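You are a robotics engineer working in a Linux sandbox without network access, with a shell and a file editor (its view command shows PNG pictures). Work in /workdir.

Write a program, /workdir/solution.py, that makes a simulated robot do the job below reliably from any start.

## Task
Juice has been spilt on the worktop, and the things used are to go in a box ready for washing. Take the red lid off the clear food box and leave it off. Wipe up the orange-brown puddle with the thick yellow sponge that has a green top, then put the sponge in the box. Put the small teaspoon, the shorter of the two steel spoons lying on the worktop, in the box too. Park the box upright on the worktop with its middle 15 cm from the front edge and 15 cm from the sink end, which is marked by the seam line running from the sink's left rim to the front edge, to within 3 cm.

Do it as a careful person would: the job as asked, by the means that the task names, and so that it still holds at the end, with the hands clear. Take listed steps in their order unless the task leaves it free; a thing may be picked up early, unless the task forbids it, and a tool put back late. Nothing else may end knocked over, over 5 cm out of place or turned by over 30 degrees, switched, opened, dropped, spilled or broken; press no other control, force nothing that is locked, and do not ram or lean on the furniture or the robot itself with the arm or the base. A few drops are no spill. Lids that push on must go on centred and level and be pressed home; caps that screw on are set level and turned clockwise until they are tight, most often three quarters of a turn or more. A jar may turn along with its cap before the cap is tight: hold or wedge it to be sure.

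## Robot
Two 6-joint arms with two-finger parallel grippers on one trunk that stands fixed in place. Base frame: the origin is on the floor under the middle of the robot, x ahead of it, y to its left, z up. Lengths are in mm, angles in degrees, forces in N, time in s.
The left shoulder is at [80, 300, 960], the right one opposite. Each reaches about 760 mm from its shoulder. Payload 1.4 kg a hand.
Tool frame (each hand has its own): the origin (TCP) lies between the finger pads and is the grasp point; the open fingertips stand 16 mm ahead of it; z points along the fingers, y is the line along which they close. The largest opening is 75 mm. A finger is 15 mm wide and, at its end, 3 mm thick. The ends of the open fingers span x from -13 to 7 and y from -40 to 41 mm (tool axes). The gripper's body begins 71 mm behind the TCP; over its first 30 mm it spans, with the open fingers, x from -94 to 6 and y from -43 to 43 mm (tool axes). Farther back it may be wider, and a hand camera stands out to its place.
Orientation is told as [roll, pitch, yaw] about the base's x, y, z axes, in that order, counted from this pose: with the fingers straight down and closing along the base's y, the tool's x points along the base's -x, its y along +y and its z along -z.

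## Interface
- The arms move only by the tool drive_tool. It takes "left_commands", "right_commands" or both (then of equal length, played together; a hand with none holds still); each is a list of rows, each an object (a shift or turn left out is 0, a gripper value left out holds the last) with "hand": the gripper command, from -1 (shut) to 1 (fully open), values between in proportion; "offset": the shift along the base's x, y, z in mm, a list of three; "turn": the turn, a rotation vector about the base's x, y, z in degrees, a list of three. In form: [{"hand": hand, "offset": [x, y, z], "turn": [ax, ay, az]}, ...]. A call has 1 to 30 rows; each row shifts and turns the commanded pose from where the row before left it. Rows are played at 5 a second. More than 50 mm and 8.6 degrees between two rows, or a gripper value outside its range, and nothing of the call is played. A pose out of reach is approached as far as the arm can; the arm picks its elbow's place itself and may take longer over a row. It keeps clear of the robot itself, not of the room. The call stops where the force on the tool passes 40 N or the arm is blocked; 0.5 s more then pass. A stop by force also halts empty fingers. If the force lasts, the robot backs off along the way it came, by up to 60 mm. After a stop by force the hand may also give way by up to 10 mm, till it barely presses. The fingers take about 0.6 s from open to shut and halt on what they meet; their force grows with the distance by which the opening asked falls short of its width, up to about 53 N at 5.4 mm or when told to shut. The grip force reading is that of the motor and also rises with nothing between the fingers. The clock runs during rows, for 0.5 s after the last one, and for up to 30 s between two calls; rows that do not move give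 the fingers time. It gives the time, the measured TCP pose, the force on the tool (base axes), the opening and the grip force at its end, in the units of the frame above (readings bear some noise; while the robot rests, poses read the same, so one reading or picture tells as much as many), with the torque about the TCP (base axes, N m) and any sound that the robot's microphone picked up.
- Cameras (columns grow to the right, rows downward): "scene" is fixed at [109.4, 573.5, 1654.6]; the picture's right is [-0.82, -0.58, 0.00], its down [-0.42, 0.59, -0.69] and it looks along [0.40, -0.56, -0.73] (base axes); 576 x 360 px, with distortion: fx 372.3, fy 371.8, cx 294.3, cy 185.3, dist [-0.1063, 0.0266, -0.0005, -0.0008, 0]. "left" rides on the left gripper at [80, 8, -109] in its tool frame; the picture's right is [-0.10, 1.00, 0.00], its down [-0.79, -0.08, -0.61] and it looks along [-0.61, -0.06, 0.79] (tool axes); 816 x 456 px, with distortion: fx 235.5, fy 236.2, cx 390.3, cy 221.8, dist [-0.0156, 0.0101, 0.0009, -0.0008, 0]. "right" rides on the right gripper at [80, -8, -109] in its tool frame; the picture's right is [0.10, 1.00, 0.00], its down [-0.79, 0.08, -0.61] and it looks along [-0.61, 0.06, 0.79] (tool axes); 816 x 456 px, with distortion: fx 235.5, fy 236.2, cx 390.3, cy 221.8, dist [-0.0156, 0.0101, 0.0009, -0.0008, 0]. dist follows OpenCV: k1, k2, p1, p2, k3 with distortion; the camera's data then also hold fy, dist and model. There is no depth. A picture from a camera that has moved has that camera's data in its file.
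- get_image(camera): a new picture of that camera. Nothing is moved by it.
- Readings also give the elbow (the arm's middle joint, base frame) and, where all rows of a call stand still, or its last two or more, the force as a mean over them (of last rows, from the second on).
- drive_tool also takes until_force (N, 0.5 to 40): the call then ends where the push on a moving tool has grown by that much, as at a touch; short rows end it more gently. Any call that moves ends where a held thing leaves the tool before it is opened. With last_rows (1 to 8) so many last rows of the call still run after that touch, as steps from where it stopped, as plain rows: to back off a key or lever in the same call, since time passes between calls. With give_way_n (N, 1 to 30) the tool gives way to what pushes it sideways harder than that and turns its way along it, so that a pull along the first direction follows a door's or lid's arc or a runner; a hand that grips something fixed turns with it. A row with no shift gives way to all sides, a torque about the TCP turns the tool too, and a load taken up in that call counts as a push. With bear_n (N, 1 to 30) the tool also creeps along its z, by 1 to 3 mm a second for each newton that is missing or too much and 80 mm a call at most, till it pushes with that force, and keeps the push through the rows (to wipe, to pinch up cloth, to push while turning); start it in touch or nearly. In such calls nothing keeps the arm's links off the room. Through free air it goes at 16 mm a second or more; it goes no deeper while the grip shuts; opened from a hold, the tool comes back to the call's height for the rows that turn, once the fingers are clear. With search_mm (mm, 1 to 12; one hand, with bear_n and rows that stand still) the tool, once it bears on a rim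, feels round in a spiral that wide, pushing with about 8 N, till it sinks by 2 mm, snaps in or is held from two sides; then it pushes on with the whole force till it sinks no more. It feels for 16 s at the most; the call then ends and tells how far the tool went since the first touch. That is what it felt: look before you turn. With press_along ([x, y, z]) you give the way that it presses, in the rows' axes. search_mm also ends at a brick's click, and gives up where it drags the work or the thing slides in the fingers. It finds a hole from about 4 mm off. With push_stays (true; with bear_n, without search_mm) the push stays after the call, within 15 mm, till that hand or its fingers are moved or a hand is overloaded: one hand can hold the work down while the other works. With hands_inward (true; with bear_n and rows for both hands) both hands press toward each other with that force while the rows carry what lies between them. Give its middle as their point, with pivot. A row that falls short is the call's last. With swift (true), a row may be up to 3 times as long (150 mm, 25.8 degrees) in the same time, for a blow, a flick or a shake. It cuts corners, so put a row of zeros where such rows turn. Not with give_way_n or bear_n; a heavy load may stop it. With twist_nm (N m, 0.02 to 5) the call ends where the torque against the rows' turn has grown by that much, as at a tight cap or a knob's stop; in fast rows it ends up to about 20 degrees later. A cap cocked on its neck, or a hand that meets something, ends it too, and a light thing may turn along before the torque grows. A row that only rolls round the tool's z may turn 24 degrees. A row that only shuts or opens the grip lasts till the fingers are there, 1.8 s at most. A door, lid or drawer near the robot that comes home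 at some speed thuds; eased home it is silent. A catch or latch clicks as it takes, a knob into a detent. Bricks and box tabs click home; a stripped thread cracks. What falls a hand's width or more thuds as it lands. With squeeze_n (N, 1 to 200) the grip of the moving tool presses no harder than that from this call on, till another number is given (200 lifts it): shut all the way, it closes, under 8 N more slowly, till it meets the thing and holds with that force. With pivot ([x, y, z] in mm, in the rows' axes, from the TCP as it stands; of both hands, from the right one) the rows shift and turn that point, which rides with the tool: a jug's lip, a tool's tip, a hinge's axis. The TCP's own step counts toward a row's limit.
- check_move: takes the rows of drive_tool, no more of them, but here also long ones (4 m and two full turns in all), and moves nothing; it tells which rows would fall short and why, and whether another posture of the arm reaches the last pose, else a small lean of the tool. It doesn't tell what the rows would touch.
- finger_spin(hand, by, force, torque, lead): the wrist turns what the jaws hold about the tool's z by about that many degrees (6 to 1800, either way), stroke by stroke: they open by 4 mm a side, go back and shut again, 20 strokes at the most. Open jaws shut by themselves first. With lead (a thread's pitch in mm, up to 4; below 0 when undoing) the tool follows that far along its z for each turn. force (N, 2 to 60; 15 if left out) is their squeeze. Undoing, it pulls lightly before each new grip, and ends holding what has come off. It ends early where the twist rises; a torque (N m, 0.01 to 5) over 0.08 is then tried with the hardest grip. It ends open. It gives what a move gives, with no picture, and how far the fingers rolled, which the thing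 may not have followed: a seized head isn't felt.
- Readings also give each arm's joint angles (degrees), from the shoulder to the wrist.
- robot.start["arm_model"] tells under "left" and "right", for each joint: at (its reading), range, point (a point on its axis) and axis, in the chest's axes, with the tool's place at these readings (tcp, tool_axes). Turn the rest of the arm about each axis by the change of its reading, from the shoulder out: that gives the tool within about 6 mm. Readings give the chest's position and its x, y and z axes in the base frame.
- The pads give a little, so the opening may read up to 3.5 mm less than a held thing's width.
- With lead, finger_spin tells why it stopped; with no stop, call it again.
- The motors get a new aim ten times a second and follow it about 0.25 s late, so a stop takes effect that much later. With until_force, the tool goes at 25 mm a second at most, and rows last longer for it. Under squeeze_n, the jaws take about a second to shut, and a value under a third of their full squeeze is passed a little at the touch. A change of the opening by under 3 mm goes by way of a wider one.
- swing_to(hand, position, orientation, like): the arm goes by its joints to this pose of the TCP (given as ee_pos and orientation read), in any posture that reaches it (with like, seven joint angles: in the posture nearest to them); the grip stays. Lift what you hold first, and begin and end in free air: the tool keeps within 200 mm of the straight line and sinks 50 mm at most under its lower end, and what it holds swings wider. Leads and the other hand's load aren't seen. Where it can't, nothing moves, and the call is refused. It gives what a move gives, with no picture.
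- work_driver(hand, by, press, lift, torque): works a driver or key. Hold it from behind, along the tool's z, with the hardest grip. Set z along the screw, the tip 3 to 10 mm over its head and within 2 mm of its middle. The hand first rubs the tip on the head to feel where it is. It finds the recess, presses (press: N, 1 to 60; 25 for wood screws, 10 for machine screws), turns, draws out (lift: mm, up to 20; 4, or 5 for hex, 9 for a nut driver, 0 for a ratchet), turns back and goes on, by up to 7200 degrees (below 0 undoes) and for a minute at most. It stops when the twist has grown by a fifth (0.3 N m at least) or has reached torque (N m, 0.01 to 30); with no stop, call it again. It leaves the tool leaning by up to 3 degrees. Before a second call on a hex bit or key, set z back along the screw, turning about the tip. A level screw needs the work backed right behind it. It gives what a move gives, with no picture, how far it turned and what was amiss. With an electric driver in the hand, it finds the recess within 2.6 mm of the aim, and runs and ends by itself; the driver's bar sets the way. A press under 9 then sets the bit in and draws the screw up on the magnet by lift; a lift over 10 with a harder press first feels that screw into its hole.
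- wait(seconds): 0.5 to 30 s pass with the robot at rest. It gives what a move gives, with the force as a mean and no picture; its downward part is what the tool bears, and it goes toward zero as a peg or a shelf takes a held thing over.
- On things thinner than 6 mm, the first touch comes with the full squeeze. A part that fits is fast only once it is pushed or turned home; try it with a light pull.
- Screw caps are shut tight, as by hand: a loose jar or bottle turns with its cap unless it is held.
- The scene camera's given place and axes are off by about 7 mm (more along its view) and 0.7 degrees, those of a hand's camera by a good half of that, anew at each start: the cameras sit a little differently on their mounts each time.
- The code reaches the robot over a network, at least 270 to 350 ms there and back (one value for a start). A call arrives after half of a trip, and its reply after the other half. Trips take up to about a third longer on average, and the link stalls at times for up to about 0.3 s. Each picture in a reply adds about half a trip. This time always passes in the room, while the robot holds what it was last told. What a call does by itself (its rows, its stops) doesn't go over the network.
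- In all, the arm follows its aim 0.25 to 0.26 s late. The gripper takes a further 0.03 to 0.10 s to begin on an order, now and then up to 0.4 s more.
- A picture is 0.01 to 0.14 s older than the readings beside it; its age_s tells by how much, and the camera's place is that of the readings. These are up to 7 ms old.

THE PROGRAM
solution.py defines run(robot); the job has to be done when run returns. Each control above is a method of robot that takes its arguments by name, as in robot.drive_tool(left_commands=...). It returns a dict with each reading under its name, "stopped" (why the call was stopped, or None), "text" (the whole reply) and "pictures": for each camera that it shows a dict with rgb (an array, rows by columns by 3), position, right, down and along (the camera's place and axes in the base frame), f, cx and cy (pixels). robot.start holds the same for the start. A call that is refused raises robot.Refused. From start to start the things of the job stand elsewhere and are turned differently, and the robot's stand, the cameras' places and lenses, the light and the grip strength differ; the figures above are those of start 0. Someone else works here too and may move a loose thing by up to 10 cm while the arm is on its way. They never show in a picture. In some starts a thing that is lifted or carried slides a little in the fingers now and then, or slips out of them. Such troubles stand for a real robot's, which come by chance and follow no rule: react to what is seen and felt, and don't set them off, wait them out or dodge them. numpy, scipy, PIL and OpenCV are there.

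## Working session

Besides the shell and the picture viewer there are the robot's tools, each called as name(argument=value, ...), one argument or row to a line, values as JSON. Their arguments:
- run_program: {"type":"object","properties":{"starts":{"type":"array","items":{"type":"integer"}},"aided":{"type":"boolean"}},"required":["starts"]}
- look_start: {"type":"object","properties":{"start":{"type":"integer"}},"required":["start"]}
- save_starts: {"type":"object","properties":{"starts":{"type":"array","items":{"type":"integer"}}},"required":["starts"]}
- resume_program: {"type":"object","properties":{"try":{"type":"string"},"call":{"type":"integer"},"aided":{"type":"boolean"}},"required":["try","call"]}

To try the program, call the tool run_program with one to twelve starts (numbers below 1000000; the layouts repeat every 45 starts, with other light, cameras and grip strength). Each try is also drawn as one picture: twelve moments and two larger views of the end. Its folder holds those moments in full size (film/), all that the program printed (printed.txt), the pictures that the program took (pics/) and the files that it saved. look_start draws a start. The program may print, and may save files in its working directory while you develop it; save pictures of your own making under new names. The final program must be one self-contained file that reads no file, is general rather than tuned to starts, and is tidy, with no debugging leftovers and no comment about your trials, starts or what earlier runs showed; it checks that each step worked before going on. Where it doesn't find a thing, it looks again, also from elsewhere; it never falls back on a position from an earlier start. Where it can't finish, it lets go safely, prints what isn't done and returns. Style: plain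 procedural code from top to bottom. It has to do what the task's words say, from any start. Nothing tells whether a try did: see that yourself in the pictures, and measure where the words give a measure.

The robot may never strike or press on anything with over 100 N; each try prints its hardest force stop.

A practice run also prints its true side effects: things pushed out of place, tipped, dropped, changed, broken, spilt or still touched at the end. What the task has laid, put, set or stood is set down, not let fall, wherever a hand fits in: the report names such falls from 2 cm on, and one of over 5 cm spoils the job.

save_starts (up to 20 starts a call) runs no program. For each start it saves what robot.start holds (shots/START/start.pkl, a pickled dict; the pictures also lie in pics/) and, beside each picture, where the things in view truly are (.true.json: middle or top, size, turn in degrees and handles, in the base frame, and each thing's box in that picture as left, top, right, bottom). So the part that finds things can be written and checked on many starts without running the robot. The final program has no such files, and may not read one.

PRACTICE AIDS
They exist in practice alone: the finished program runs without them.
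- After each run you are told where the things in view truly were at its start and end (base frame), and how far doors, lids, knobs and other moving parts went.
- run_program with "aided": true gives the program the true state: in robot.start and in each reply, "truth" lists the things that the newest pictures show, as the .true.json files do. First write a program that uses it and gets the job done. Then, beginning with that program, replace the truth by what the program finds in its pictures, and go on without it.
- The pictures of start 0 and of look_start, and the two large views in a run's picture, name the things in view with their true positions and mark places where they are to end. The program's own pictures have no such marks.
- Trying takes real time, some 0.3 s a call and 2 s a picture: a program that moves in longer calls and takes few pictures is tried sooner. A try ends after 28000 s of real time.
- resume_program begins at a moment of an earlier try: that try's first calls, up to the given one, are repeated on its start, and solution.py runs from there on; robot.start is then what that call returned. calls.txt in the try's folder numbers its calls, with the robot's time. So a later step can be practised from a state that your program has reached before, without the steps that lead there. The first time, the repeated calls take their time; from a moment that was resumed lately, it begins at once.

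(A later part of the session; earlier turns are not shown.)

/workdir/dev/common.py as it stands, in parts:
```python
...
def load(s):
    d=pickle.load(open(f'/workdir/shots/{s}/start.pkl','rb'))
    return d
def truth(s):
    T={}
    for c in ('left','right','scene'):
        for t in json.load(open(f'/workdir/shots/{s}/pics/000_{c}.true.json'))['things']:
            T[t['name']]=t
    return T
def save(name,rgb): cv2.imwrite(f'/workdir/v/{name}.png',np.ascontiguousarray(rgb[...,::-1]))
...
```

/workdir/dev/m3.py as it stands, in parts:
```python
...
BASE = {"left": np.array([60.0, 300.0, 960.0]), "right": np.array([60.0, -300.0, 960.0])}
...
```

```bash
cd /workdir/dev; cat v2.py; cat l1.py; cat dbg.py; cat e.py; cat mk.sh; cat common.py; cat sheet.py
```

```text
FINGERTIPS = np.array([[7, -39.2, 15], [7, 39.2, 15.0]])


def camera(picture):
    matrix = np.array([[picture["f"], 0, picture["cx"]], [0, picture.get("fy", picture["f"]), picture["cy"]], [0, 0, 1.0]])
    u, _, v = np.linalg.svd(np.array([picture["right"], picture["down"], picture["along"]], float).T)
    return {"rgb": np.ascontiguousarray(picture["rgb"]), "K": matrix, "dist": np.array(picture.get("dist", np.zeros(5)), float),
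            "R": u @ v, "t": np.array(picture["position"], float)}


def undistort(cam, pixels):
    return cv2.undistortPoints(np.asarray(pixels, float).reshape(-1, 1, 2), cam["K"], cam["dist"]).reshape(-1, 2)


def rays(cam, pixels):
    flat = undistort(cam, pixels)
    d = np.c_[flat, np.ones(len(flat))] @ cam["R"].T
    return d / np.linalg.norm(d, axis=1)[:, None]


def on_plane(cam, pixels, z):
    d = rays(cam, pixels)
    return cam["t"] + d * ((z - cam["t"][2]) / np.minimum(d[:, 2:], -1e-3))


def project(cam, points):
    q = (np.asarray(points, float).reshape(-1, 3) - cam["t"]) @ cam["R"]
    x, y = np.clip(q[:, :2] / np.maximum(q[:, 2:], 1e-3), -2.5, 2.5).T
    r = x * x + y * y
    k1, k2, p1, p2, k3 = cam["dist"]
    g = 1 + r * (k1 + r * (k2 + r * k3))
    flat = np.c_[x * g + 2 * p1 * x * y + p2 * (r + 2 * x * x), y * g + p1 * (r + 2 * y * y) + 2 * p2 * x * y]
    return flat * np.diag(cam["K"])[:2] + cam["K"][:2, 2]


def find_fingertips(cam, p, axes):
    grey = np.log(cv2.GaussianBlur(cam["rgb"].max(2).astype(np.float32), (0, 0), 0.7) + 15)
    shape = np.array([(-31, 35), (-21, 25), (-13, 15), (-8.7, 10), (-3.6, 3), (-2, 0.6), (0, 0), (2, 0.6), (3.3, 3),
                      (4.2, 6), (4.7, 10), (5, 15), (4.8, 25), (4.7, 35)])
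    edge = np.vstack([np.linspace(a, b, 3, endpoint=False) for a, b in zip(shape, shape[1:])])
    tips = project(cam, p + FINGERTIPS @ axes.T)
    lean = 0.45 * np.arcsin((tips[1, 1] - tips[0, 1]) / np.linalg.norm(tips[1] - tips[0]))
    for k, sign in enumerate((1, -1)):
        outline = (edge * [sign, 1]) @ np.array([[np.cos(lean), np.sin(lean)], [-np.sin(lean), np.cos(lean)]])
        tangent = np.gradient(outline, axis=0)
        normal = 1.3 * sign * np.c_[tangent[:, 1], -tangent[:, 0]] / np.linalg.norm(tangent, axis=1)[:, None]
        for span, step in ((16, 1), (1, 0.2)):
            d = np.arange(-span, span + 0.01, step)
            places = np.stack(np.meshgrid(d, d), -1).reshape(-1, 1, 2) + tips[k]
            outside, inside = (map_coordinates(grey, (places + outline + n).T[::-1], order=1) for n in (normal, -normal))
            tips[k] = places[np.minimum(outside - inside, 1.0).mean(0).argmax(), 0]
    return tips


def mount_error(cam, p, axes):
    across = [np.eye(3) - np.outer(d, d) for d in rays(cam, find_fingertips(cam, p, axes))]
    known = np.concatenate([a @ tip for a, tip in zip(across, p + FINGERTIPS @ axes.T - cam["t"])] + [np.zeros(3)])
    return axes.T @ np.linalg.lstsq(np.vstack(across + [0.05 * np.eye(3)]), known, rcond=None)[0]


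def level(cam):
    grey = cv2.createCLAHE(2.5, (8, 5)).apply(cv2.GaussianBlur(cv2.cvtColor(cam["rgb"], cv2.COLOR_RGB2GRAY), (0, 0), 0.8))
    lines = cv2.createLineSegmentDetector().detect(grey)[0].reshape(-1, 4)
    length = np.linalg.norm(lines[:, :2] - lines[:, 2:], axis=1)
    dark = cv2.dilate((cv2.blur(cam["rgb"].max(2), (5, 5)) < 90).astype(np.uint8), np.ones((7, 7), np.uint8)) > 0
    middle = np.clip(((lines[:, :2] + lines[:, 2:]) / 2).astype(int), 0, np.array(grey.shape[::-1]) - 1)
    keep = (length > 16) & ~dark[middle[:, 1], middle[:, 0]]
    a, b, length = rays(cam, lines[keep, :2]), rays(cam, lines[keep, 2:]), length[keep]
    normals, middles = (v / np.linalg.norm(v, axis=1)[:, None] for v in (np.cross(a, b), a + b))
    twist, noise, index = np.eye(3), np.hypot(0.004, 0.35 / length), np.arange(len(length))
    for wide in (0.09, 0.07, 0.05, 0.035, 0.025, 0.015, 0.01, 0.005, 0.003, 0, 0):
        n = normals @ twist.T
        lever = np.sqrt(1.02 - (middles @ twist.T) ** 2)
        axis = np.abs(n / lever).argmin(1)
        error = (n / lever)[index, axis]
        slope = np.cross(n, np.eye(3)[axis]) / lever[index, axis][:, None]
        weight = (length / 30 if wide > 0.02 else 1) / (1 + (error / np.hypot(wide, 2 * noise)) ** 2) ** 2 / np.hypot(noise, wide / 3) ** 2
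        stiffness = slope.T @ (weight[:, None] * slope) + np.eye(3) / 0.05 ** 2
        pull = slope.T @ (weight * error) + Rotation.from_matrix(twist).as_rotvec() / 0.05 ** 2
        twist = Rotation.from_rotvec(-np.linalg.solve(stiffness, pull)).as_matrix() @ twist
    return twist, np.degrees(np.linalg.eigvalsh(stiffness).min() ** -0.5)


def look(name):
    cam = camera(STATE["robot"].get_image(camera=name)["pictures"][name])
    twist, doubt = level(cam)
    if doubt < 0.3:
        STATE["twist"][name] = twist
    cam["doubt"] = doubt
    if name != "scene":
        p, axes = read_pose(name)
        cam["t"] = p + STATE["twist"][name] @ (cam["t"] + axes @ STATE["mount"][name] - p)
    cam["R"] = STATE["twist"][name] @ cam["R"]
    return cam


def ring(length, width, radius, z):
    angle = np.radians(np.linspace(0, 90, 6) + 90 * np.arange(4)[:, None]).ravel()
    corners = np.repeat([(1, 1), (-1, 1), (-1, -1), (1, -1)], 6, axis=0) * [length / 2 - radius, width / 2 - radius]
    return np.c_[corners + radius * np.c_[np.cos(angle), np.sin(angle)], np.full(24, z)]


def cuboid(xs, ys, zs):
    return np.array([[x, y, z] for x in xs for y in ys for z in zs], float)


LID = np.vstack([ring(171, 98, 30, -9.5), ring(171, 98, 30, 4), ring(166, 93, 27, 8.5), cuboid((-86, 86), (-22, 22), (-18, 3))])


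def hull_distance(corners, points):
    hull = corners[cv2.convexHull(corners.astype(np.float32), returnPoints=False)[:, 0]]
    edge = np.roll(hull, -1, 0) - hull
    normal = np.c_[edge[:, 1], -edge[:, 0]] / np.maximum(np.linalg.norm(edge, axis=1), 1e-9)[:, None]
    return (points @ normal.T - (hull * normal).sum(1)).max(1)


def fit_outline(cam, pixels, shape, centre, axes, give):
    """Shift and turn a convex shape till its outline runs through the pixels; give is the prior's spread."""
    seen = undistort(cam, pixels)

    def misfit(v):
        corners = (shape @ (turn(v[3:], 1) @ axes).T + centre + v[:3] - cam["t"]) @ cam["R"]
        gaps = hull_distance(corners[:, :2] / np.maximum(corners[:, 2:], 5), seen)
        return np.r_[gaps * cam["K"][0, 0] + 1.0, np.tile(v / give, 20)]

    v = np.zeros(6)
    for loss, scale in (("soft_l1", 3), ("cauchy", 1)):
        found = least_squares(misfit, v, loss=loss, f_scale=scale, x_scale=[1, 1, 1, 0.5, 0.5, 0.5], max_nfev=25)
        v = found.x
    return centre + v[:3], turn(v[3:], 1) @ axes, np.mean(np.abs(found.fun[:len(seen)]) < 1.5)


def red_mask(rgb):
    r, g, b = cv2.split(cv2.GaussianBlur(rgb.astype(np.float32), (0, 0), 0.6))
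    return (r - g > 0.14 * r + 4) & (r > 55) & (g - b < 0.4 * (r - g))


def dark_mask(rgb):
    rgb = rgb.astype(int)
    return cv2.erode(((rgb.max(2) < 95) & (rgb.max(2) - rgb.min(2) < 24)).astype(np.uint8), np.ones((3, 3), np.uint8)) > 0


def free_outline(cam, mask):
    """The pixels on a patch's convex outline that neither a gripper nor the picture's border cuts off."""
    pixels = np.vstack([c[:, 0] for c in cv2.findContours(mask.astype(np.uint8), cv2.RETR_EXTERNAL, cv2.CHAIN_APPROX_NONE)[0]])
    flat = undistort(cam, pixels) * cam["K"][0, 0]
    hidden = cv2.dilate(dark_mask(cam["rgb"]).astype(np.uint8), np.ones((7, 7), np.uint8)) > 0
    hidden[:2] = hidden[-2:] = hidden[:, :2] = hidden[:, -2:] = True
    return pixels[(hull_distance(flat, flat) > -2) & ~hidden[pixels[:, 1], pixels[:, 0]]]


def silhouette(cam, points):
    mask = np.zeros(cam["rgb"].shape[:2], np.uint8)
    cv2.fillConvexPoly(mask, cv2.convexHull(project(cam, points).round().astype(np.int32)), 1)
    return mask > 0


def see_lid(cam, centre, axes, give=(60, 60, 20, 0.7, 0.7, 30)):
    count, labels, stats, _ = cv2.connectedComponentsWithStats(red_mask(cam["rgb"]).astype(np.uint8))
    near = silhouette(cam, (LID * [1.3, 1.5, 2]) @ axes.T + centre)
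    keep = [i for i in range(1, count) if stats[i, 4] > 60 and near[labels == i].mean() > 0.4]
    return fit_outline(cam, free_outline(cam, np.isin(labels, keep))[::2], LID, centre, axes, give)


def yaw_of(axes):
    return np.degrees(np.arctan2(axes[1, 0], axes[0, 0]))


def lid_pinch(edge):
    """Where the left hand holds a long edge of the lid, in the lid's own axes."""
    return np.array([-28.0, edge * 51, 0]), hand_axes(-edge * 37, 84, -90 * edge)


def holding(centre, axes, hold):
    return centre + axes @ hold[0], axes @ hold[1]


def pinch_lid(centre, axes, edge):
    for away, rise, dip in ((70, 60, 19), (40, 8, 0), (22, 0, 0), (0, 0, 0)):
        axes = turn(UP, yaw_of(axes))
        p, hand = holding(centre + axes @ [-away / 2, edge * away, rise], axes, lid_pinch(edge))
        move("left", p, turn(np.cross(UP, hand[:, 2]), dip) @ hand, step=35 if away else 8, tries=1 if rise else 2, width=50)
        if away:
            centre, axes, score = see_lid(look("left"), centre, axes); print(centre, yaw_of(axes), score, joints('left'))
    state(); grip("left", 0); show('grip', 'left'); state()
    return centre, axes


def rolled(centre, yaw, angle, slide):
    """The lid's pose when the box is tipped to its left over its bottom edge, which slides back by a share of the way."""
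    upright, axes = turn(UP, yaw), turn(UP, yaw) @ turn([1, 0, 0], -angle)
    way = (upright - axes) @ [0, 36, -59]
    return centre + way * [1 - slide, 1 - slide, 1], axes


import pickle
np.set_printoptions(precision=1, suppress=True, linewidth=200)
def show(tag, side):
    r = STATE['reply']; p, a = pose(side)
    print('%-8s t=%.1f' % (tag, r['time']), side[0], p, 'z', np.round(a[:, 2], 2).tolist(), 'F', r[side + '_force'], 'T', r[side + '_torque'], 'op', r[side + '_opening'], r[side + '_gripper_force'], [l[:330] for l in r['text'].split('\n') if l.strip() and not l.startswith(('left','right','time','chest','stops so'))])
def truth(cam='scene'):
    return {t['name']: t for t in STATE['robot'].get_image(camera=cam).get('truth', [])}
def state(cam='scene', names=('lid', 'food box')):
    T = truth(cam); print('   TRUE', [(n, T[n]['centre'], T[n].get('yaw'), T[n].get('tilt')) for n in names if n in T]); return T
def begin(robot):
    STATE.update(robot=robot, reply=robot.start)
    STATE['twist']['scene'] = np.eye(3)
    for side in BASE:
        STATE['twist'][side] = np.eye(3); STATE['aim'][side] = joints(side)
        STATE['mount'][side] = mount_error(camera(robot.start['pictures'][side]), *read_pose(side))
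def keep(name, **extra):
    pickle.dump(dict({k: v for k, v in STATE.items() if k not in ('robot', 'reply')}, **extra), open(name + '.pkl', 'wb'))
def restore(robot, path):
    STATE.update(pickle.load(open(path, 'rb'))); STATE.update(robot=robot, reply=robot.start)
_play = play
def play(rows, **options):
    ok = _play(rows, **options)
    for l in STATE['reply']['text'].split('\n'):
        if l.startswith(('heard', 'stopped')): print('      !! t=%.1f' % STATE['reply']['time'], list(rows), l[:150])
    return ok


def post(side, azimuth, reach, z, tilt):
    return np.array([*(BASE[side] + reach * heading(azimuth))[:2], z]), hand_axes(azimuth, tilt)


def run(robot):
    begin(robot)
    for side in BASE:
        p, axes = pose(side)
        if p[2] < 1000:
            move(side, [p[0], p[1], 1020], turn(np.cross(UP, heading(joints(side)[0])), -10) @ axes)
    cams = []
    for side, posts in (('right', ((18, 310, 1090, 22), (12, 500, 1060, 35), (-15, 300, 1090, 22))), ('left', ((-20, 310, 1090, 22), (-8, 500, 1060, 35), (28, 340, 1090, 22)))):
        for v in posts:
            move(side, *post(side, *v), step=45)
            cam = look(side); cam.update(pose=pose(side), side=side, q=joints(side), twist=STATE['twist'][side]); cams.append(cam)
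    cam = look('scene'); cam['side'] = 'scene'; cams.append(cam)
    pickle.dump(cams, open('cams.pkl', 'wb'))
cd /workdir/dev; cat "$@" > ../solution.py; python3 -m py_compile ../solution.py && echo built
import pickle, json, numpy as np, cv2
def load(s):
    d=pickle.load(open(f'/workdir/shots/{s}/start.pkl','rb'))
    return d
def truth(s):
    T={}
    for c in ('left','right','scene'):
        for t in json.load(open(f'/workdir/shots/{s}/pics/000_{c}.true.json'))['things']:
            T[t['name']]=t
    return T
def save(name,rgb): cv2.imwrite(f'/workdir/v/{name}.png',np.ascontiguousarray(rgb[...,::-1]))
def shot(path):
    d=json.load(open(path[:-4]+'.json')); d['rgb']=np.ascontiguousarray(cv2.imread(path)[...,::-1]); return d
import sys,glob,cv2,numpy as np
# sheet.py run pattern cols scale [x0 y0 x1 y1]
run=sorted(glob.glob(f'/workdir/runs/{sys.argv[1]}*'))[-1]
fs=[]
for pat in sys.argv[2].split(','): fs+=sorted(glob.glob(f'{run}/pics/*{pat}*.png'))
fs=[f for f in fs if '/000_' not in f]
cols=int(sys.argv[3]); sc=float(sys.argv[4]); ims=[]
for f in fs:
    im=cv2.imread(f)
    if 'scene' not in f: im=im[::-1,::-1]
    else: im=cv2.copyMakeBorder(cv2.resize(im,(730,456)),0,0,43,43,cv2.BORDER_CONSTANT)
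    if len(sys.argv)>5: x0,y0,x1,y1=map(int,sys.argv[5:9]); im=im[y0:y1,x0:x1]
    im=cv2.resize(im,None,fx=sc,fy=sc,interpolation=cv2.INTER_CUBIC if sc>1 else cv2.INTER_AREA).copy(); cv2.putText(im,f.split('/')[-1][:-4],(3,14),0,.5,(255,0,0),1); ims.append(im)
while len(ims)%cols: ims.append(ims[0]*0)
cv2.imwrite('/workdir/v/a.png',np.vstack([np.hstack(ims[i:i+cols]) for i in range(0,len(ims),cols)])); print(len(fs))
```

```bash
cd /workdir; for r in 032 038 042 043; do echo "=========== $r"; awk '/^_play = play/{f=1} f' runs/${r}_start0/solution.py | tail -n +7; done; ls runs/044_start0 runs/044_start0/pics
```

```text
=========== 032
=========== 038
=========== 042


def run(robot):
    restore(robot,'/workdir/runs/038_start0/s.pkl')
    yaw=-30; n=heading(yaw+90); lid=np.array([516,48,961.]); axes=turn(UP,yaw)
    grip('left',50); p,A=pose('left')
    move('left',p+axes@[-15,-30,8],A,step=15); move('left',lid+axes@[-63,-100,120],hand_axes(0,55,60)); state()
    move('left',lid+axes@[-50,100,110],hand_axes(-50,60,-60),width=0)
    holds={'left':(np.array([0,49+14,0.]),hand_axes(-40,75,-90)),'right':(np.array([0,-49-13,6.]),hand_axes(90,50,0))}
    seen={}
    for side,sg,w in (('left',1,0),('right',-1,36)):
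        c,B=lid,axes
        for away,rise in ((50,50),(25,5),(6,0)):
            move(side,*holding(c+B@[0,sg*away,rise],B,holds[side]),tries=1+(rise==0),width=w); show('near',side)
            if rise:
                c,B,score=see_lid(look(side),c,B); B=turn(UP,yaw_of(B)); print(c,yaw_of(B),score)
        seen[side]=c,B; look(side)
    state(); keep('s',seen=seen,holds=holds)
    n=seen['right'][1][:,1]; u=seen['right'][1][:,0]
    force={'left':-5*n,'right':5*n}
    base={s:holding(*seen[s],holds[s]) for s in BASE}
    def both(ways,f=1,step=8):
        steer({s:aims(s,[(base[s][0]+w,base[s][1]) for w in ways],force[s]*f) for s in BASE},step); show('both','left'); show('','right'); state()
    both([UP*2]); look('left'); look('right')
    both([UP*15]); both([UP*32]); look('left'); look('right')
    both([UP*32-u*55]); both([UP*10-u*55]); look('left'); look('right')
    both([UP*10-u*55],0)
    for side,sg in (('left',1),('right',-1)):
        move(side,base[side][0]+UP*15-u*55+n*sg*30,step=15); look(side)
    state(); look('scene')
=========== 043


def run(robot):
    restore(robot,'/workdir/runs/042_start0/s.pkl')
    for s in BASE: STATE['aim'][s]=joints(s)
    move('right',pose('right')[0]+[-20,-40,50]); move('right',[440,-330,1080],hand_axes(30,40,0),width=75)
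    lid=np.array([470,77,962.]); axes=turn(UP,-30); hold=(np.array([-40,49,4.]),hand_axes(-37,80,-90))
    for away in (35,18,0):
        move('left',*holding(lid+axes@[-away/2,away,0],axes,hold),step=20 if away else 8,tries=2,width=56); show('near','left')
        if away:
            lid,B,score=see_lid(look('left'),lid,axes,(20,20,10,6,6,10)); axes=turn(UP,yaw_of(B)); print(lid,yaw_of(B),B[:,2].round(2),score)
    look('left'); grip('left',0,8); show('grip','left'); state(); look('left')
    p,A=pose('left'); move('left',p+UP*45,A,step=10); grip('left',0); show('lift','left'); state(); look('left')
    c,B,score=see_lid(look('left'),lid+UP*40,axes,(20,20,20,10,10,10)); p,A=pose('left'); print('in hand',A.T@(c-p),(A.T@B).round(2),score)
    spot=np.array([510,545,918.]); phi=15
    end=spot+turn(UP,phi)@[-40,49,0]; E=hand_axes(phi-37,70,-90); print(inverse('left',end,E))
    move('left',[p[0],p[1]+30,1060],A); move('left',[end[0],end[1],1060],hand_axes(phi-37,78,-90)); state(); look('left')
    keep('s')
    for z in (985,965,955):
        move('left',[end[0],end[1],z],E,step=12); show('down','left'); state(); look('left')
    grip('left',0,3); state(); grip('left',26); show('open','left'); state(); look('left')
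    for z in (940,932):
        trace('left',[([end[0],end[1],z],E)],step=8); show('down','left'); state(); look('left')
    trace('left',[(np.array([end[0],end[1],932])+turn(UP,phi)@[-20,25,0],E)],step=8); show('out','left'); state(); look('left')
    move('left',np.array([end[0],end[1],1060])+turn(UP,phi)@[-20,10,0],E); state(); look('left'); look('scene')
runs/044_start0:
calls.txt
cams.pkl
film
film.png
pics
printed.txt
solution.py

runs/044_start0/pics:
000_left.json
000_left.png
000_right.json
000_right.png
000_scene.json
000_scene.png
005_right.json
005_right.png
007_right.json
007_right.png
010_right.json
010_right.png
012_left.json
012_left.png
014_left.json
014_left.png
017_left.json
017_left.png
018_scene.json
018_scene.png
```

```bash
cd /workdir/dev; python3 sheet.py 044_start0 left,right 2 1.0
```

```text
6
```

View /workdir/v/a.png

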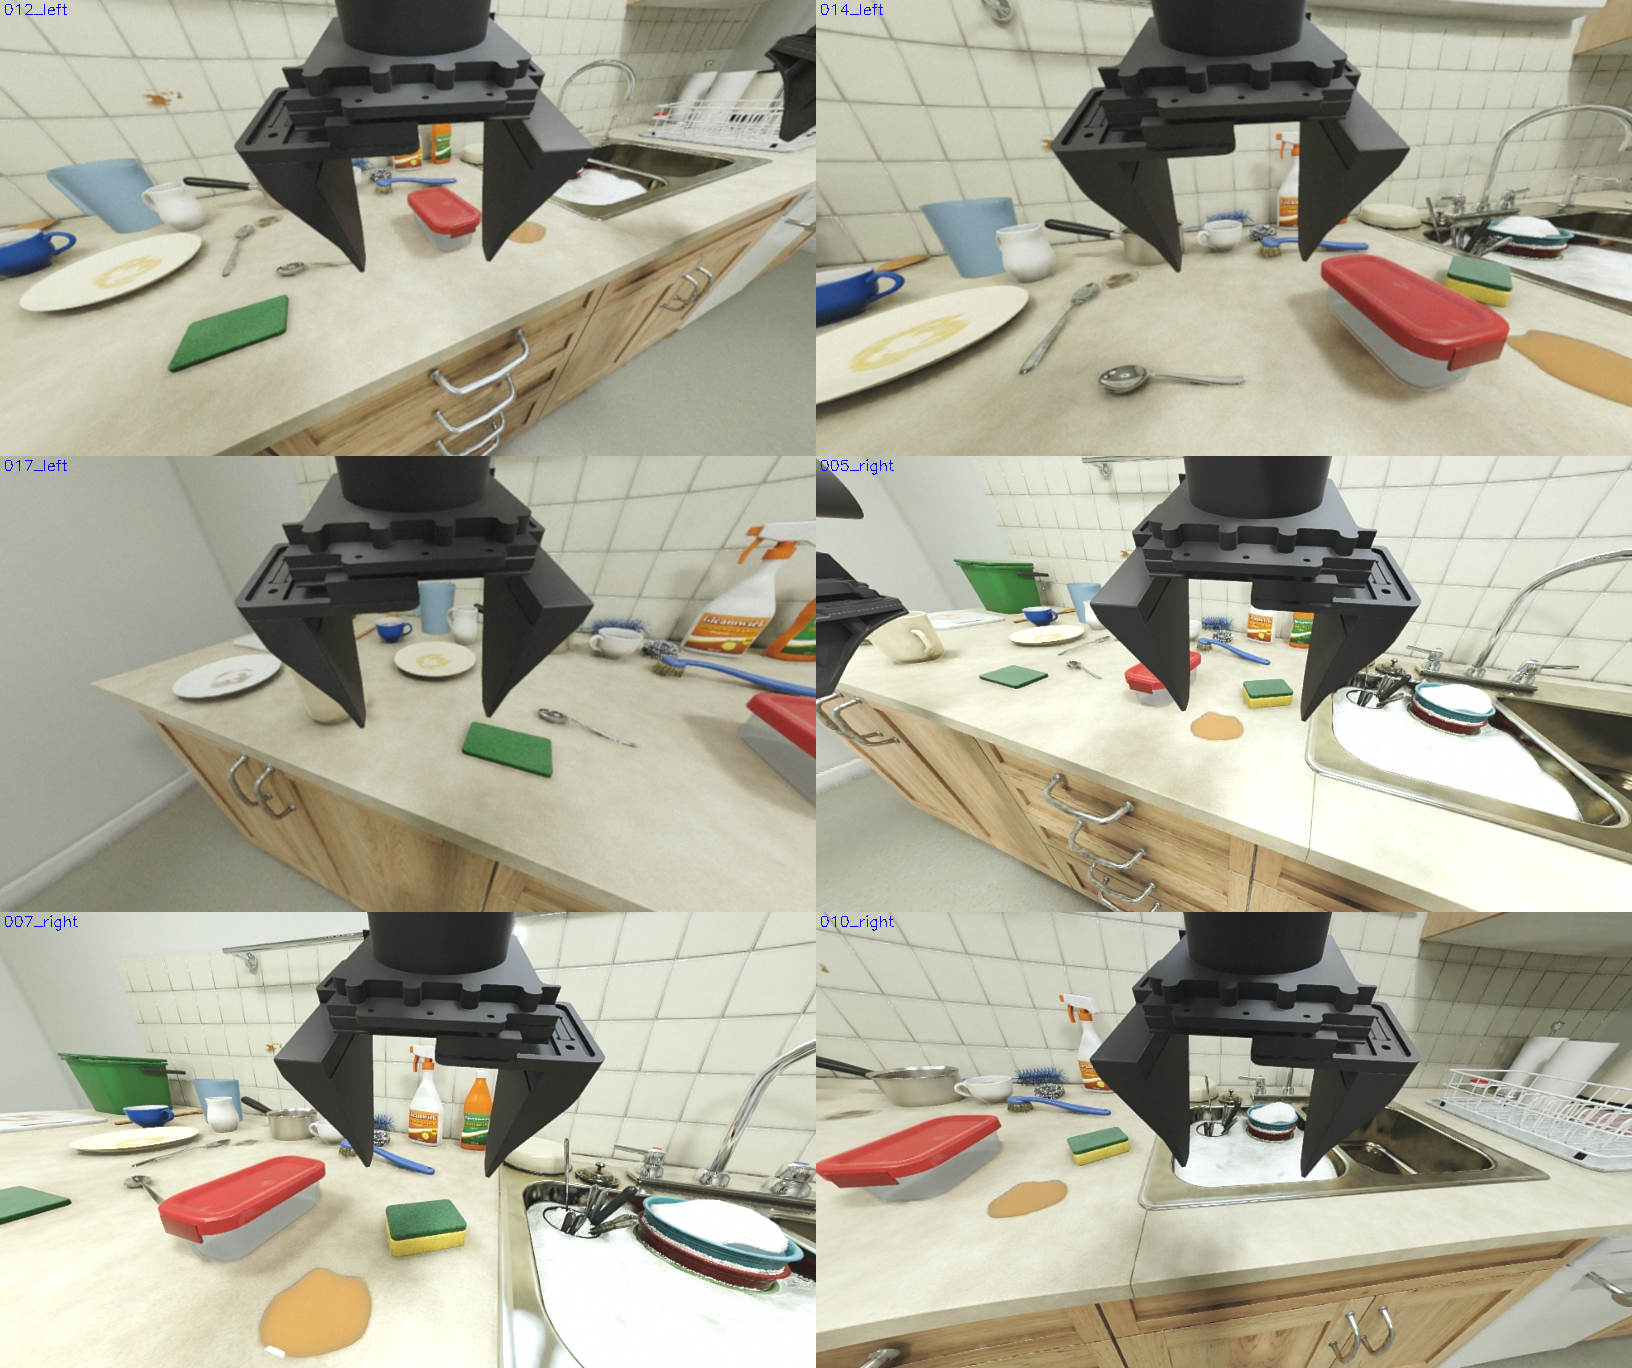

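```bash
cd /workdir; for r in 032 038; do echo "=========== $r"; awk '/^def run/{f=1} f' runs/${r}_start0/solution.py; cat runs/${r}_start0/printed.txt | cut -c1-220 | head -70; done
```

```text
=========== 032
def run(robot):
    begin(robot)
    T={t['name']:t for t in robot.start['truth']}
    lid=np.array(T['lid']['centre'],float); home=lid.copy()
    for side,sg in (('left',1),('right',-1)):
        p=pose(side)[0]; move(side,[p[0],p[1],1030],hand_axes(0,25))
    lid,axes=pinch_lid(lid,np.eye(3),1)
    U=np.array([home[0]-120,home[1],lid[2]])
    trace('left',[holding(lid+(U-lid)*s,turn(UP,yaw_of(axes)*(1-s)-32*s),lid_pinch(1)) for s in (0.25,.5,.75,1)],step=14); show('slid','left'); state()
    grip('left',45); lid,axes=U,turn(UP,-32)
    p,A=pose('left'); move('left',p+axes@[-15,30,0],A); move('left',p+axes@[-30,40,110],hand_axes(-50,60,-60)); state()
    move('left',lid+axes@[-63,-100,120],hand_axes(0,55,60))
    lid,axes=pinch_lid(lid,axes,-1); yaw=yaw_of(axes)
    for angles in ((10,20,30,40),(50,60,68,76)):
        trace('left',[holding(*rolled(lid,yaw,a,0.5),lid_pinch(-1)) for a in angles],step=14); show('rolled','left'); look('left'); state()
    c,B=rolled(lid,yaw,76,0.5)
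    move('left',*holding(c,B,lid_pinch(-1))); show('rolled','left'); look('left'); state()
    R=hand_axes(yaw+95,48,90)
    for back,rise in ((50,70),(5,35),(0,14)):
        spot=c+B@[0,-40,-38]-15*R[:,2]
        move('right',spot-heading(yaw+90)*back+UP*rise,R,width=0,tries=1+(back==0)); show('above','right')
        c,B,score=see_lid(look('right'),c,B,(30,30,20,4,4,6)); print(c,yaw_of(B),B[:,2].round(2),score)
    state()
    keep('s',lid=lid,yaw=yaw,c=c,B=B,R=R)
[617.5  48.1 970.1] -0.4625023354659824 0.9924242424242424 [ -0.4  18.2 105.3  -3.2 -33.1 -72.5]
[609.   46.  969.1] -1.2166302622489584 0.920863309352518 [ -3.1  33.3 117.3 -55.7 -35.8 -85.5]
[611.1  47.  969.4] -0.6275393952518179 0.9281045751633987 [ -5.9  35.1 117.6 -58.5 -32.6 -85.7]
   TRUE [('lid', [620.0, 48.0, 959.0], 1.0, 0), ('food box', [620.0, 48.0, 930.0], 1.0, 0)]
grip     t=17.2 l [584.3  97.8 974.8] z [0.79, -0.61, -0.09] F [-1.6, 0.9, 1.9] T [-0.03, -0.06, -0.02] op 15.9 52.6  []
   TRUE [('lid', [621.0, 44.0, 962.0], 2.0, 2), ('food box', [620.0, 45.0, 933.0], 2.0, 2)]
slid     t=20.3 l [506.9 105.8 974.4] z [0.36, -0.93, -0.1] F [0.0, -0.7, -2.4] T [-0.23, -0.1, 0.11] op 15.7 53.0  []
   TRUE [('lid', [512.0, 44.0, 963.0], -29.0, 4), ('food box', [511.0, 46.0, 934.0], -29.0, 4)]
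   TRUE [('lid', [510.0, 45.0, 959.0], -29.0, 0), ('food box', [510.0, 45.0, 930.0], -29.0, 0)]
[507.4  39.1 963.6] -28.41197069320907 1.0 [-65.6  22.2  95.2  22.   60.6  44.7]
[507.8  44.2 966.5] -29.04850638340571 0.9552238805970149 [-62.3  35.5 108.3 -35.7  68.9  71.4]
[508.5  45.5 967.4] -27.826984930752886 0.9470588235294117 [-59.   35.3 111.8 -41.5  65.9  74.4]
   TRUE [('lid', [511.0, 47.0, 959.0], -30.0, 0), ('food box', [511.0, 47.0, 930.0], -30.0, 0)]
grip     t=42.1 l [459.8  13.4 972.6] z [0.98, 0.16, -0.09] F [1.2, -1.5, -0.9] T [0.14, -0.17, -0.04] op 15.9 53.2  []
   TRUE [('lid', [513.0, 49.0, 963.0], -30.0, 3), ('food box', [512.0, 49.0, 934.0], -30.0, 3)]
rolled   t=45.1 l [ 480.6   46.4 1013.7] z [0.89, -0.01, -0.45] F [-0.4, -1.1, -2.3] T [0.0, -0.22, 0.03] op 15.7 52.5  []
   TRUE [('lid', [525.0, 74.0, 969.0], -31.0, 41), ('food box', [515.0, 57.0, 947.0], -31.0, 41)]
rolled   t=48.6 l [ 502.9   87.5 1013.2] z [0.74, -0.33, -0.59] F [1.9, -1.0, 0.6] T [0.28, 0.03, 0.02] op 15.6 53.2  []
   TRUE [('lid', [532.0, 87.0, 951.0], -32.0, 77), ('food box', [517.0, 62.0, 944.0], -32.0, 77)]
rolled   t=50.8 l [ 501.3   85.8 1013.4] z [0.73, -0.33, -0.59] F [2.5, -1.4, 2.4] T [0.23, 0.11, 0.05] op 15.6 53.0  []
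   TRUE [('lid', [532.0, 86.0, 951.0], -33.0, 77), ('food box', [517.0, 62.0, 944.0], -33.0, 77)]
above    t=55.1 r [ 481.4  -13.2 1067.6] z [0.29, 0.69, -0.67] F [-10.3, -3.4, -5.9] T [0.03, -0.09, 0.05] op 0.0 39.1  []
[533.8  85.9 950. ] -31.14250951945839 [0.5 0.8 0.3] 0.9577464788732394
above    t=57.0 r [ 502.5   32.1 1024.3] z [0.29, 0.69, -0.67] F [-8.6, -3.1, -2.4] T [-0.02, 0.05, 0.03] op 0.0 39.2  []
[533.1  85.1 950.1] -31.91744822888908 [0.5 0.8 0.3] 0.8939393939393939
above    t=58.7 r [ 504.    35.8 1003.8] z [0.28, 0.69, -0.67] F [5.6, 2.2, 1.6] T [-0.03, 0.08, 0.0] op 0.0 39.5  []
[532.1  84.4 950.6] -32.49546582585063 [0.5 0.8 0.2] 0.9302325581395349
   TRUE [('lid', [531.0, 86.0, 951.0], -33.0, 77), ('food box', [516.0, 62.0, 944.0], -33.0, 77)]
=========== 038
def run(robot):
    restore(robot,'/workdir/runs/032_start0/s.pkl')
    lid,yaw,c,B,R=[STATE[k] for k in ('lid','yaw','c','B','R')]
    spot=c+B@[0,-40,-38]-15*R[:,2]
    qr=solve('right',spot,R); ql=joints('left'); n=heading(yaw+90)
    push('right',qr,[0,0,-16]); show('press','right'); state()
    p,A=pose('left')
    ql2=solve('left',p,turn(heading(yaw),-8)@A)
    for f in (4,7,9,11,13,15):
        push('left',ql2,n*f); show('pull%d'%f,'left'); popped='pop' in STATE['reply']['text']; state()
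        if popped: break
    push('left',ql,n*0); show('relax','left'); state()
    push('right',qr,[0,0,3]); show('unload','right'); state()
    move('right',spot-n*60+UP*60,R); move('right',[lid[0]-60,-330,1080],hand_axes(30,40,0)); state()
    trace('left',[holding(*rolled(lid,yaw,a,0.5),lid_pinch(-1)) for a in (68,60,50,40,30,20,10)],step=12); show('rolled','left'); state()
    p,A=holding(lid,turn(UP,yaw),lid_pinch(-1))
    move('left',p-UP*4,turn(np.cross(UP,A[:,2]),-5)@A,step=8); show('level','left'); state(); look('left')
    keep('s')
press    t=62.5 r [500.   32.8 982. ] z [0.28, 0.67, -0.69] F [2.0, -0.6, 16.2] T [-0.04, -0.2, -0.16] op 0.0 38.9 []
   TRUE [('lid', [530.0, 89.0, 949.0], -33.0, 76), ('food box', [515.0, 65.0, 942.0], -33.0, 76)]
pull4    t=64.4 l [ 506.6   98.2 1012.5] z [0.72, -0.36, -0.59] F [-7.1, -1.2, -2.3] T [0.57, -0.09, -0.02] op 15.7 53.1 []
   TRUE [('lid', [532.0, 92.0, 949.0], -33.0, 81), ('food box', [517.0, 68.0, 945.0], -33.0, 81)]
pull7    t=66.2 l [ 507.3  100.2 1012.6] z [0.72, -0.35, -0.59] F [-5.2, -3.4, -0.8] T [0.42, -0.03, -0.13] op 15.7 52.6 []
   TRUE [('lid', [533.0, 93.0, 949.0], -33.0, 81), ('food box', [517.0, 69.0, 945.0], -33.0, 81)]
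pull9    t=67.8 l [ 509.1  103.9 1012.5] z [0.73, -0.34, -0.6] F [-2.1, -5.8, 2.4] T [0.3, 0.03, -0.19] op 15.7 53.0 ['heard: pop']
   TRUE [('lid', [534.0, 97.0, 949.0], -32.0, 81), ('food box', [518.0, 71.0, 943.0], -33.0, 78)]
relax    t=70.0 l [ 504.6   93.6 1012.4] z [0.74, -0.32, -0.6] F [-0.3, 3.7, -0.7] T [-0.12, -0.09, -0.15] op 15.7 53.3 []
   TRUE [('lid', [534.0, 96.0, 950.0], -32.0, 77), ('food box', [518.0, 71.0, 942.0], -33.0, 77)]
unload   t=73.4 r [504.5  40.3 995.1] z [0.3, 0.71, -0.64] F [-0.2, -1.5, -3.0] T [-0.04, -0.04, 0.02] op 0.0 39.4 []
   TRUE [('lid', [534.0, 95.0, 950.0], -32.0, 77), ('food box', [518.0, 70.0, 942.0], -32.0, 77)]
   TRUE [('lid', [533.0, 94.0, 949.0], -32.0, 77), ('food box', [518.0, 69.0, 942.0], -32.0, 77)]
rolled   t=82.8 l [462.6  15.6 986.4] z [0.97, 0.13, -0.19] F [-0.6, 0.0, 4.8] T [-0.04, -0.17, -0.12] op 15.6 52.5 []
   TRUE [('lid', [516.0, 52.0, 968.0], -30.0, 12), ('food box', [512.0, 47.0, 938.0], -30.0, 12)]
level    t=85.0 l [459.2  11.  967.4] z [0.99, 0.15, -0.01] F [1.1, -0.1, 4.0] T [0.01, 0.08, -0.03] op 15.6 52.8 []
   TRUE [('lid', [516.0, 48.0, 962.0], -30.0, 2), ('food box', [516.0, 48.0, 930.0], -30.0, 0)]
```

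```bash
cd /workdir; cat runs/044_start0/printed.txt; cat dev/geo.py; cat dev/t12.py; ls shots | tr '\n' ' '; cat shots/0/pics/000_scene.true.json | head -c 3000
```

```text
exec(open('m2.py').read())
from scipy.spatial import cKDTree
np.set_printoptions(precision=1,suppress=True,linewidth=200)
def box(xs,ys,zs,st=8):
    g=[np.linspace(a,b,max(2,int(abs(b-a)/st)+1)) for a,b in (xs,ys,zs)]
    return np.stack(np.meshgrid(*g),-1).reshape(-1,3)
def hand(op):
    P=[box((-94,10),(-45,45),(-105,-71)),box((-76,-12),(-32,32),(-200,-105)),box((62,100),(-28,28),(-130,-95)),np.linspace([0,0,-120],[80,0,-115],12)]
    for z in np.linspace(15,-71,14):
        x0=np.interp(-z,[-15,60],[-5,-85]); x1=np.interp(-z,[-15,60],[8,21]); t=np.interp(-z,[-15,60],[3,35])
        for s in (1,-1): P.append(box((x0,x1),(s*op/2,s*min(op/2+t,max(45,op/2+8))),(z,z)))
    return np.vstack(P)
def margin(side,p,A):
    q,sp=inverse(side,p,A)
    return min(sp/2,88-abs(q[3]),86-abs(q[4]),118-abs(q[5]))
def gap(p1,A1,o1,p2,A2,o2,skip=0):
    a=hand(o1); b=hand(o2); a=a[a[:,2]<-skip]; b=b[b[:,2]<-skip]
    return cKDTree(a@A1.T+p1).query(b@A2.T+p2)[0].min()
exec(open('m3.py').read()); exec(open('v2.py').read())
from common import *
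np.set_printoptions(precision=1,suppress=True,linewidth=200)
acc=[]
xs=np.arange(400,-300,-1.);ys=np.arange(760,-480,-1.)
for s in range(45):
    d=load(s); T=truth(s); b=np.array(T['food box']['centre'],float)
    cam=camera(d['pictures']['scene']); tw,doubt=level(cam); cam['R']=tw@cam['R']
    X,Y=np.meshgrid(xs+b[0],ys+b[1],indexing='ij')
    px=project(cam,np.c_[X.ravel(),Y.ravel(),np.full(X.size,900)]).astype(np.float32).reshape(*X.shape,2)
    im=cv2.remap(cam['rgb'],px[...,0],px[...,1],cv2.INTER_LINEAR).astype(np.float32); im[dark_mask(im.astype(np.uint8))]=np.nan; acc.append(im)
im=np.nan_to_num(np.nanmedian(acc,0)).astype(np.uint8).copy()
for s in range(45):
    T=truth(s); b=np.array(T['food box']['centre'],float)
    P=lambda p:(int(760-(p[1]-b[1])),int(400-(p[0]-b[0])))
    t=T['teaspoon']; c=np.array(t['centre'],float); h=heading(t['yaw'])*70
    cv2.line(im,P(c-h),P(c+h),(0,0,255),1); cv2.circle(im,P(c),2,(0,0,255),-1)
    t=T['sponge']; c=np.array(t['centre'],float); cv2.circle(im,P(c),3,(0,128,0),-1)
    if s==0: print(T['sponge'],T['teaspoon'],T['scouring pad'])
for y in range(-400,800,100): cv2.putText(im,str(y),(760-y-12,695),0,.4,(255,0,0),1); cv2.line(im,(760-y,675),(760-y,682),(255,0,0))
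for x in range(-200,400,100): cv2.putText(im,str(x),(0,400-x+4),0,.4,(255,0,0),1)
save('a',im)
0 1 10 11 12 13 14 15 16 17 18 19 2 20 21 22 23 24 25 26 27 28 29 3 30 31 32 33 34 35 36 37 38 39 4 40 41 42 43 44 5 6 7 8 9 {"time_s": 0.0, "things": [{"name": "food box", "centre": [620.0, 50.0, 930.0], "size": [162.0, 90.0, 61.0], "yaw": 0.0, "tilt": 0, "foot_top_z": [900.0, 961.0], "box": [230, 174, 283, 201]}, {"name": "sponge", "centre": [670.0, -160.0, 916.0], "corners": [[719.0, -182.0, 903.0], [671.0, -106.0, 903.0], [621.0, -138.0, 917.0], [669.0, -214.0, 929.0]], "top_z": 932.0, "box": [275, 121, 298, 148]}, {"name": "teaspoon", "centre": [616.0, 291.0, 907.0], "size": [140.0, 29.0, 14.0], "yaw": 78.0, "tilt": 0, "foot_top_z": [900.0, 914.0], "handles": [[612.0, 272.0, 907.0]], "box": [170, 226, 221, 259]}, {"name": "worktop", "top": [760.0, 520.0, 900.0], "size": [1480.0, 700.0], "yaw": -90.0}, {"name": "scouring pad", "centre": [530.0, 400.0, 905.0], "corners": [[563.0, 342.0, 905.0], [563.0, 458.0, 906.0], [497.0, 458.0, 906.0], [497.0, 342.0, 906.0]], "top_z": 909.0, "box": [158, 267, 219, 324]}, {"name": "top kitchen drawer", "centre": [622.0, 85.0, 777.0], "handles": [[375.0, 85.0, 795.0]], "moves": "slides", "axis": [-1.0, 0.0, 0.0], "now": 0.0, "shut_open": [0.0, 475.0], "box": [238, 185, 362, 347]}, {"name": "lid", "centre": [620.0, 50.0, 959.0], "size": [170.0, 98.0, 17.0], "yaw": 0.0, "tilt": 0, "foot_top_z": [951.0, 968.0], "box": [224, 148, 288, 193]}, {"name": "mug", "centre": [510.0, 684.0, 954.0], "size": [129.0, 97.0, 108.0], "yaw": -90.0, "tilt": 0, "foot_top_z": [900.0, 1008.0], "box": [93, 373, 104, 376]}]}
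```

```bash
cd /workdir/dev; cat > t14.py <<'E'
exec(open('m3.py').read()); exec(open('v2.py').read())
from common import *
import sys
np.set_printoptions(precision=1,suppress=True,linewidth=200)
ims=[]
for s in (0,3,5,8,20,35):
    cams=pickle.load(open(f'/workdir/runs/044_start{s}/cams.pkl','rb'))
    row=[]
    for k in (0,1):
        row.append(cams[k]['rgb'][::-1,::-1][130:456,60:660])
    ims.append(np.hstack(row))
save('a',np.vstack([np.hstack([ims[0]]),ims[1],ims[2]])); save('b',np.vstack(ims[3:]))
for s in range(45):
    T=truth(s); t=T['sponge']; c=np.array(t['centre'],float); b=np.array(T['food box']['centre'],float); k=np.array(t['corners'])
    d=k[1]-k[0]; e=k[2]-k[1]
    if np.linalg.norm(d[:2])<np.linalg.norm(e[:2]): d=e
    v=c-BASE['right']; w=c-BASE['left']; yaw=np.degrees(np.arctan2(d[1],d[0])); az=np.degrees(np.arctan2(v[1],v[0]))
    print(s,b[:2],(c-b)[:2],'R %.0f az %.0f off %.0f L %.0f'%(np.hypot(*v[:2]),az,(yaw-az+90)%180-90,np.hypot(*w[:2])), c[2])
E
python3 t14.py
```

```text
0 [620.  50.] [  50. -210.] R 626 az 13 off -71 L 764 916.0
1 [570.  50.] [ 101. -171.] R 637 az 16 off -63 L 742 916.0
2 [570.  50.] [  48. -241.] R 569 az 11 off 60 L 743 916.0
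3 [570.  50.] [ -22. -288.] R 492 az 7 off 76 L 726 945.0
4 [570. 100.] [  62. -153.] R 623 az 23 off 80 L 672 916.0
5 [520.   0.] [ 136. -130.] R 620 az 16 off -16 L 735 916.0
6 [570.   0.] [ 125. -168.] R 649 az 12 off -49 L 789 916.0
7 [520.   0.] [  66. -131.] R 552 az 18 off -38 L 680 916.0
8 [620. 100.] [ 136. -151.] R 739 az 20 off -5 L 779 916.0
9 [520.   0.] [  49. -199.] R 519 az 11 off 16 L 713 916.0
10 [520. 100.] [  91. -247.] R 572 az 16 off 12 L 710 916.0
11 [570.   0.] [  75. -168.] R 600 az 13 off 51 L 749 916.0
12 [520.   0.] [ 128. -183.] R 600 az 11 off -7 L 761 916.0
13 [520.   0.] [ 163. -222.] R 628 az 7 off 88 L 813 916.0
14 [520.   0.] [ 189. -247.] R 651 az 5 off -80 L 849 916.0
15 [520.  50.] [ 102. -133.] R 602 az 21 off -82 L 680 916.0
16 [570.   0.] [  92. -125.] R 627 az 16 off 61 L 737 916.0
17 [620.   0.] [  79. -251.] R 641 az 4 off -34 L 844 916.0
18 [570.   0.] [ 134. -137.] R 664 az 14 off -25 L 778 916.0
19 [570.  50.] [  57. -171.] R 595 az 18 off 72 L 706 916.0
20 [620.  50.] [ 202. -245.] R 769 az 8 off -0 L 909 916.0
21 [570.   0.] [  43. -165.] R 569 az 14 off -18 L 723 916.0
22 [570.   0.] [  62. -237.] R 575 az 6 off -65 L 785 916.0
23 [570.  50.] [  95. -258.] R 612 az 9 off 33 L 790 917.0
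24 [620.  50.] [  86. -126.] R 684 az 19 off -42 L 747 916.0
25 [570.   0.] [  70. -119.] R 608 az 17 off 69 L 716 916.0
26 [520. 100.] [ 163. -245.] R 642 az 14 off 86 L 766 916.0
27 [570.   0.] [ 113. -173.] R 636 az 12 off -19 L 782 916.0
28 [620. 100.] [  54. -232.] R 637 az 15 off 46 L 751 916.0
29 [570.  50.] [ 110. -200.] R 638 az 14 off 55 L 766 916.0
30 [520. 100.] [ 105. -265.] R 581 az 13 off 2 L 732 916.0
31 [570.  50.] [  86. -167.] R 623 az 17 off 41 L 727 916.0
32 [520.   0.] [  94. -211.] R 561 az 9 off -22 L 754 916.0
33 [570.  50.] [  46. -229.] R 569 az 12 off 40 L 734 916.0
34 [520.  50.] [ 133. -243.] R 603 az 10 off 82 L 771 916.0
35 [520. 100.] [ 150. -245.] R 629 az 14 off 17 L 755 916.0
36 [520. 100.] [ 143. -256.] R 620 az 13 off 31 L 756 916.0
37 [620.   0.] [  25. -163.] R 601 az 13 off 77 L 746 916.0
38 [520.  50.] [ 147. -257.] R 614 az 9 off -79 L 791 917.0
39 [570. 100.] [  46. -186.] R 596 az 21 off -8 L 677 916.0
40 [570.  50.] [  59. -215.] R 585 az 13 off 28 L 735 916.0
41 [570.  50.] [133. -76.] R 699 az 23 off 63 L 721 916.0
42 [520. 100.] [ 145. -262.] R 621 az 13 off 4 L 761 916.0
43 [520.  50.] [ 104. -252.] R 572 az 10 off -24 L 755 916.0
44 [570.  50.] [  70. -244.] R 590 az 10 off 71 L 762 916.0
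```

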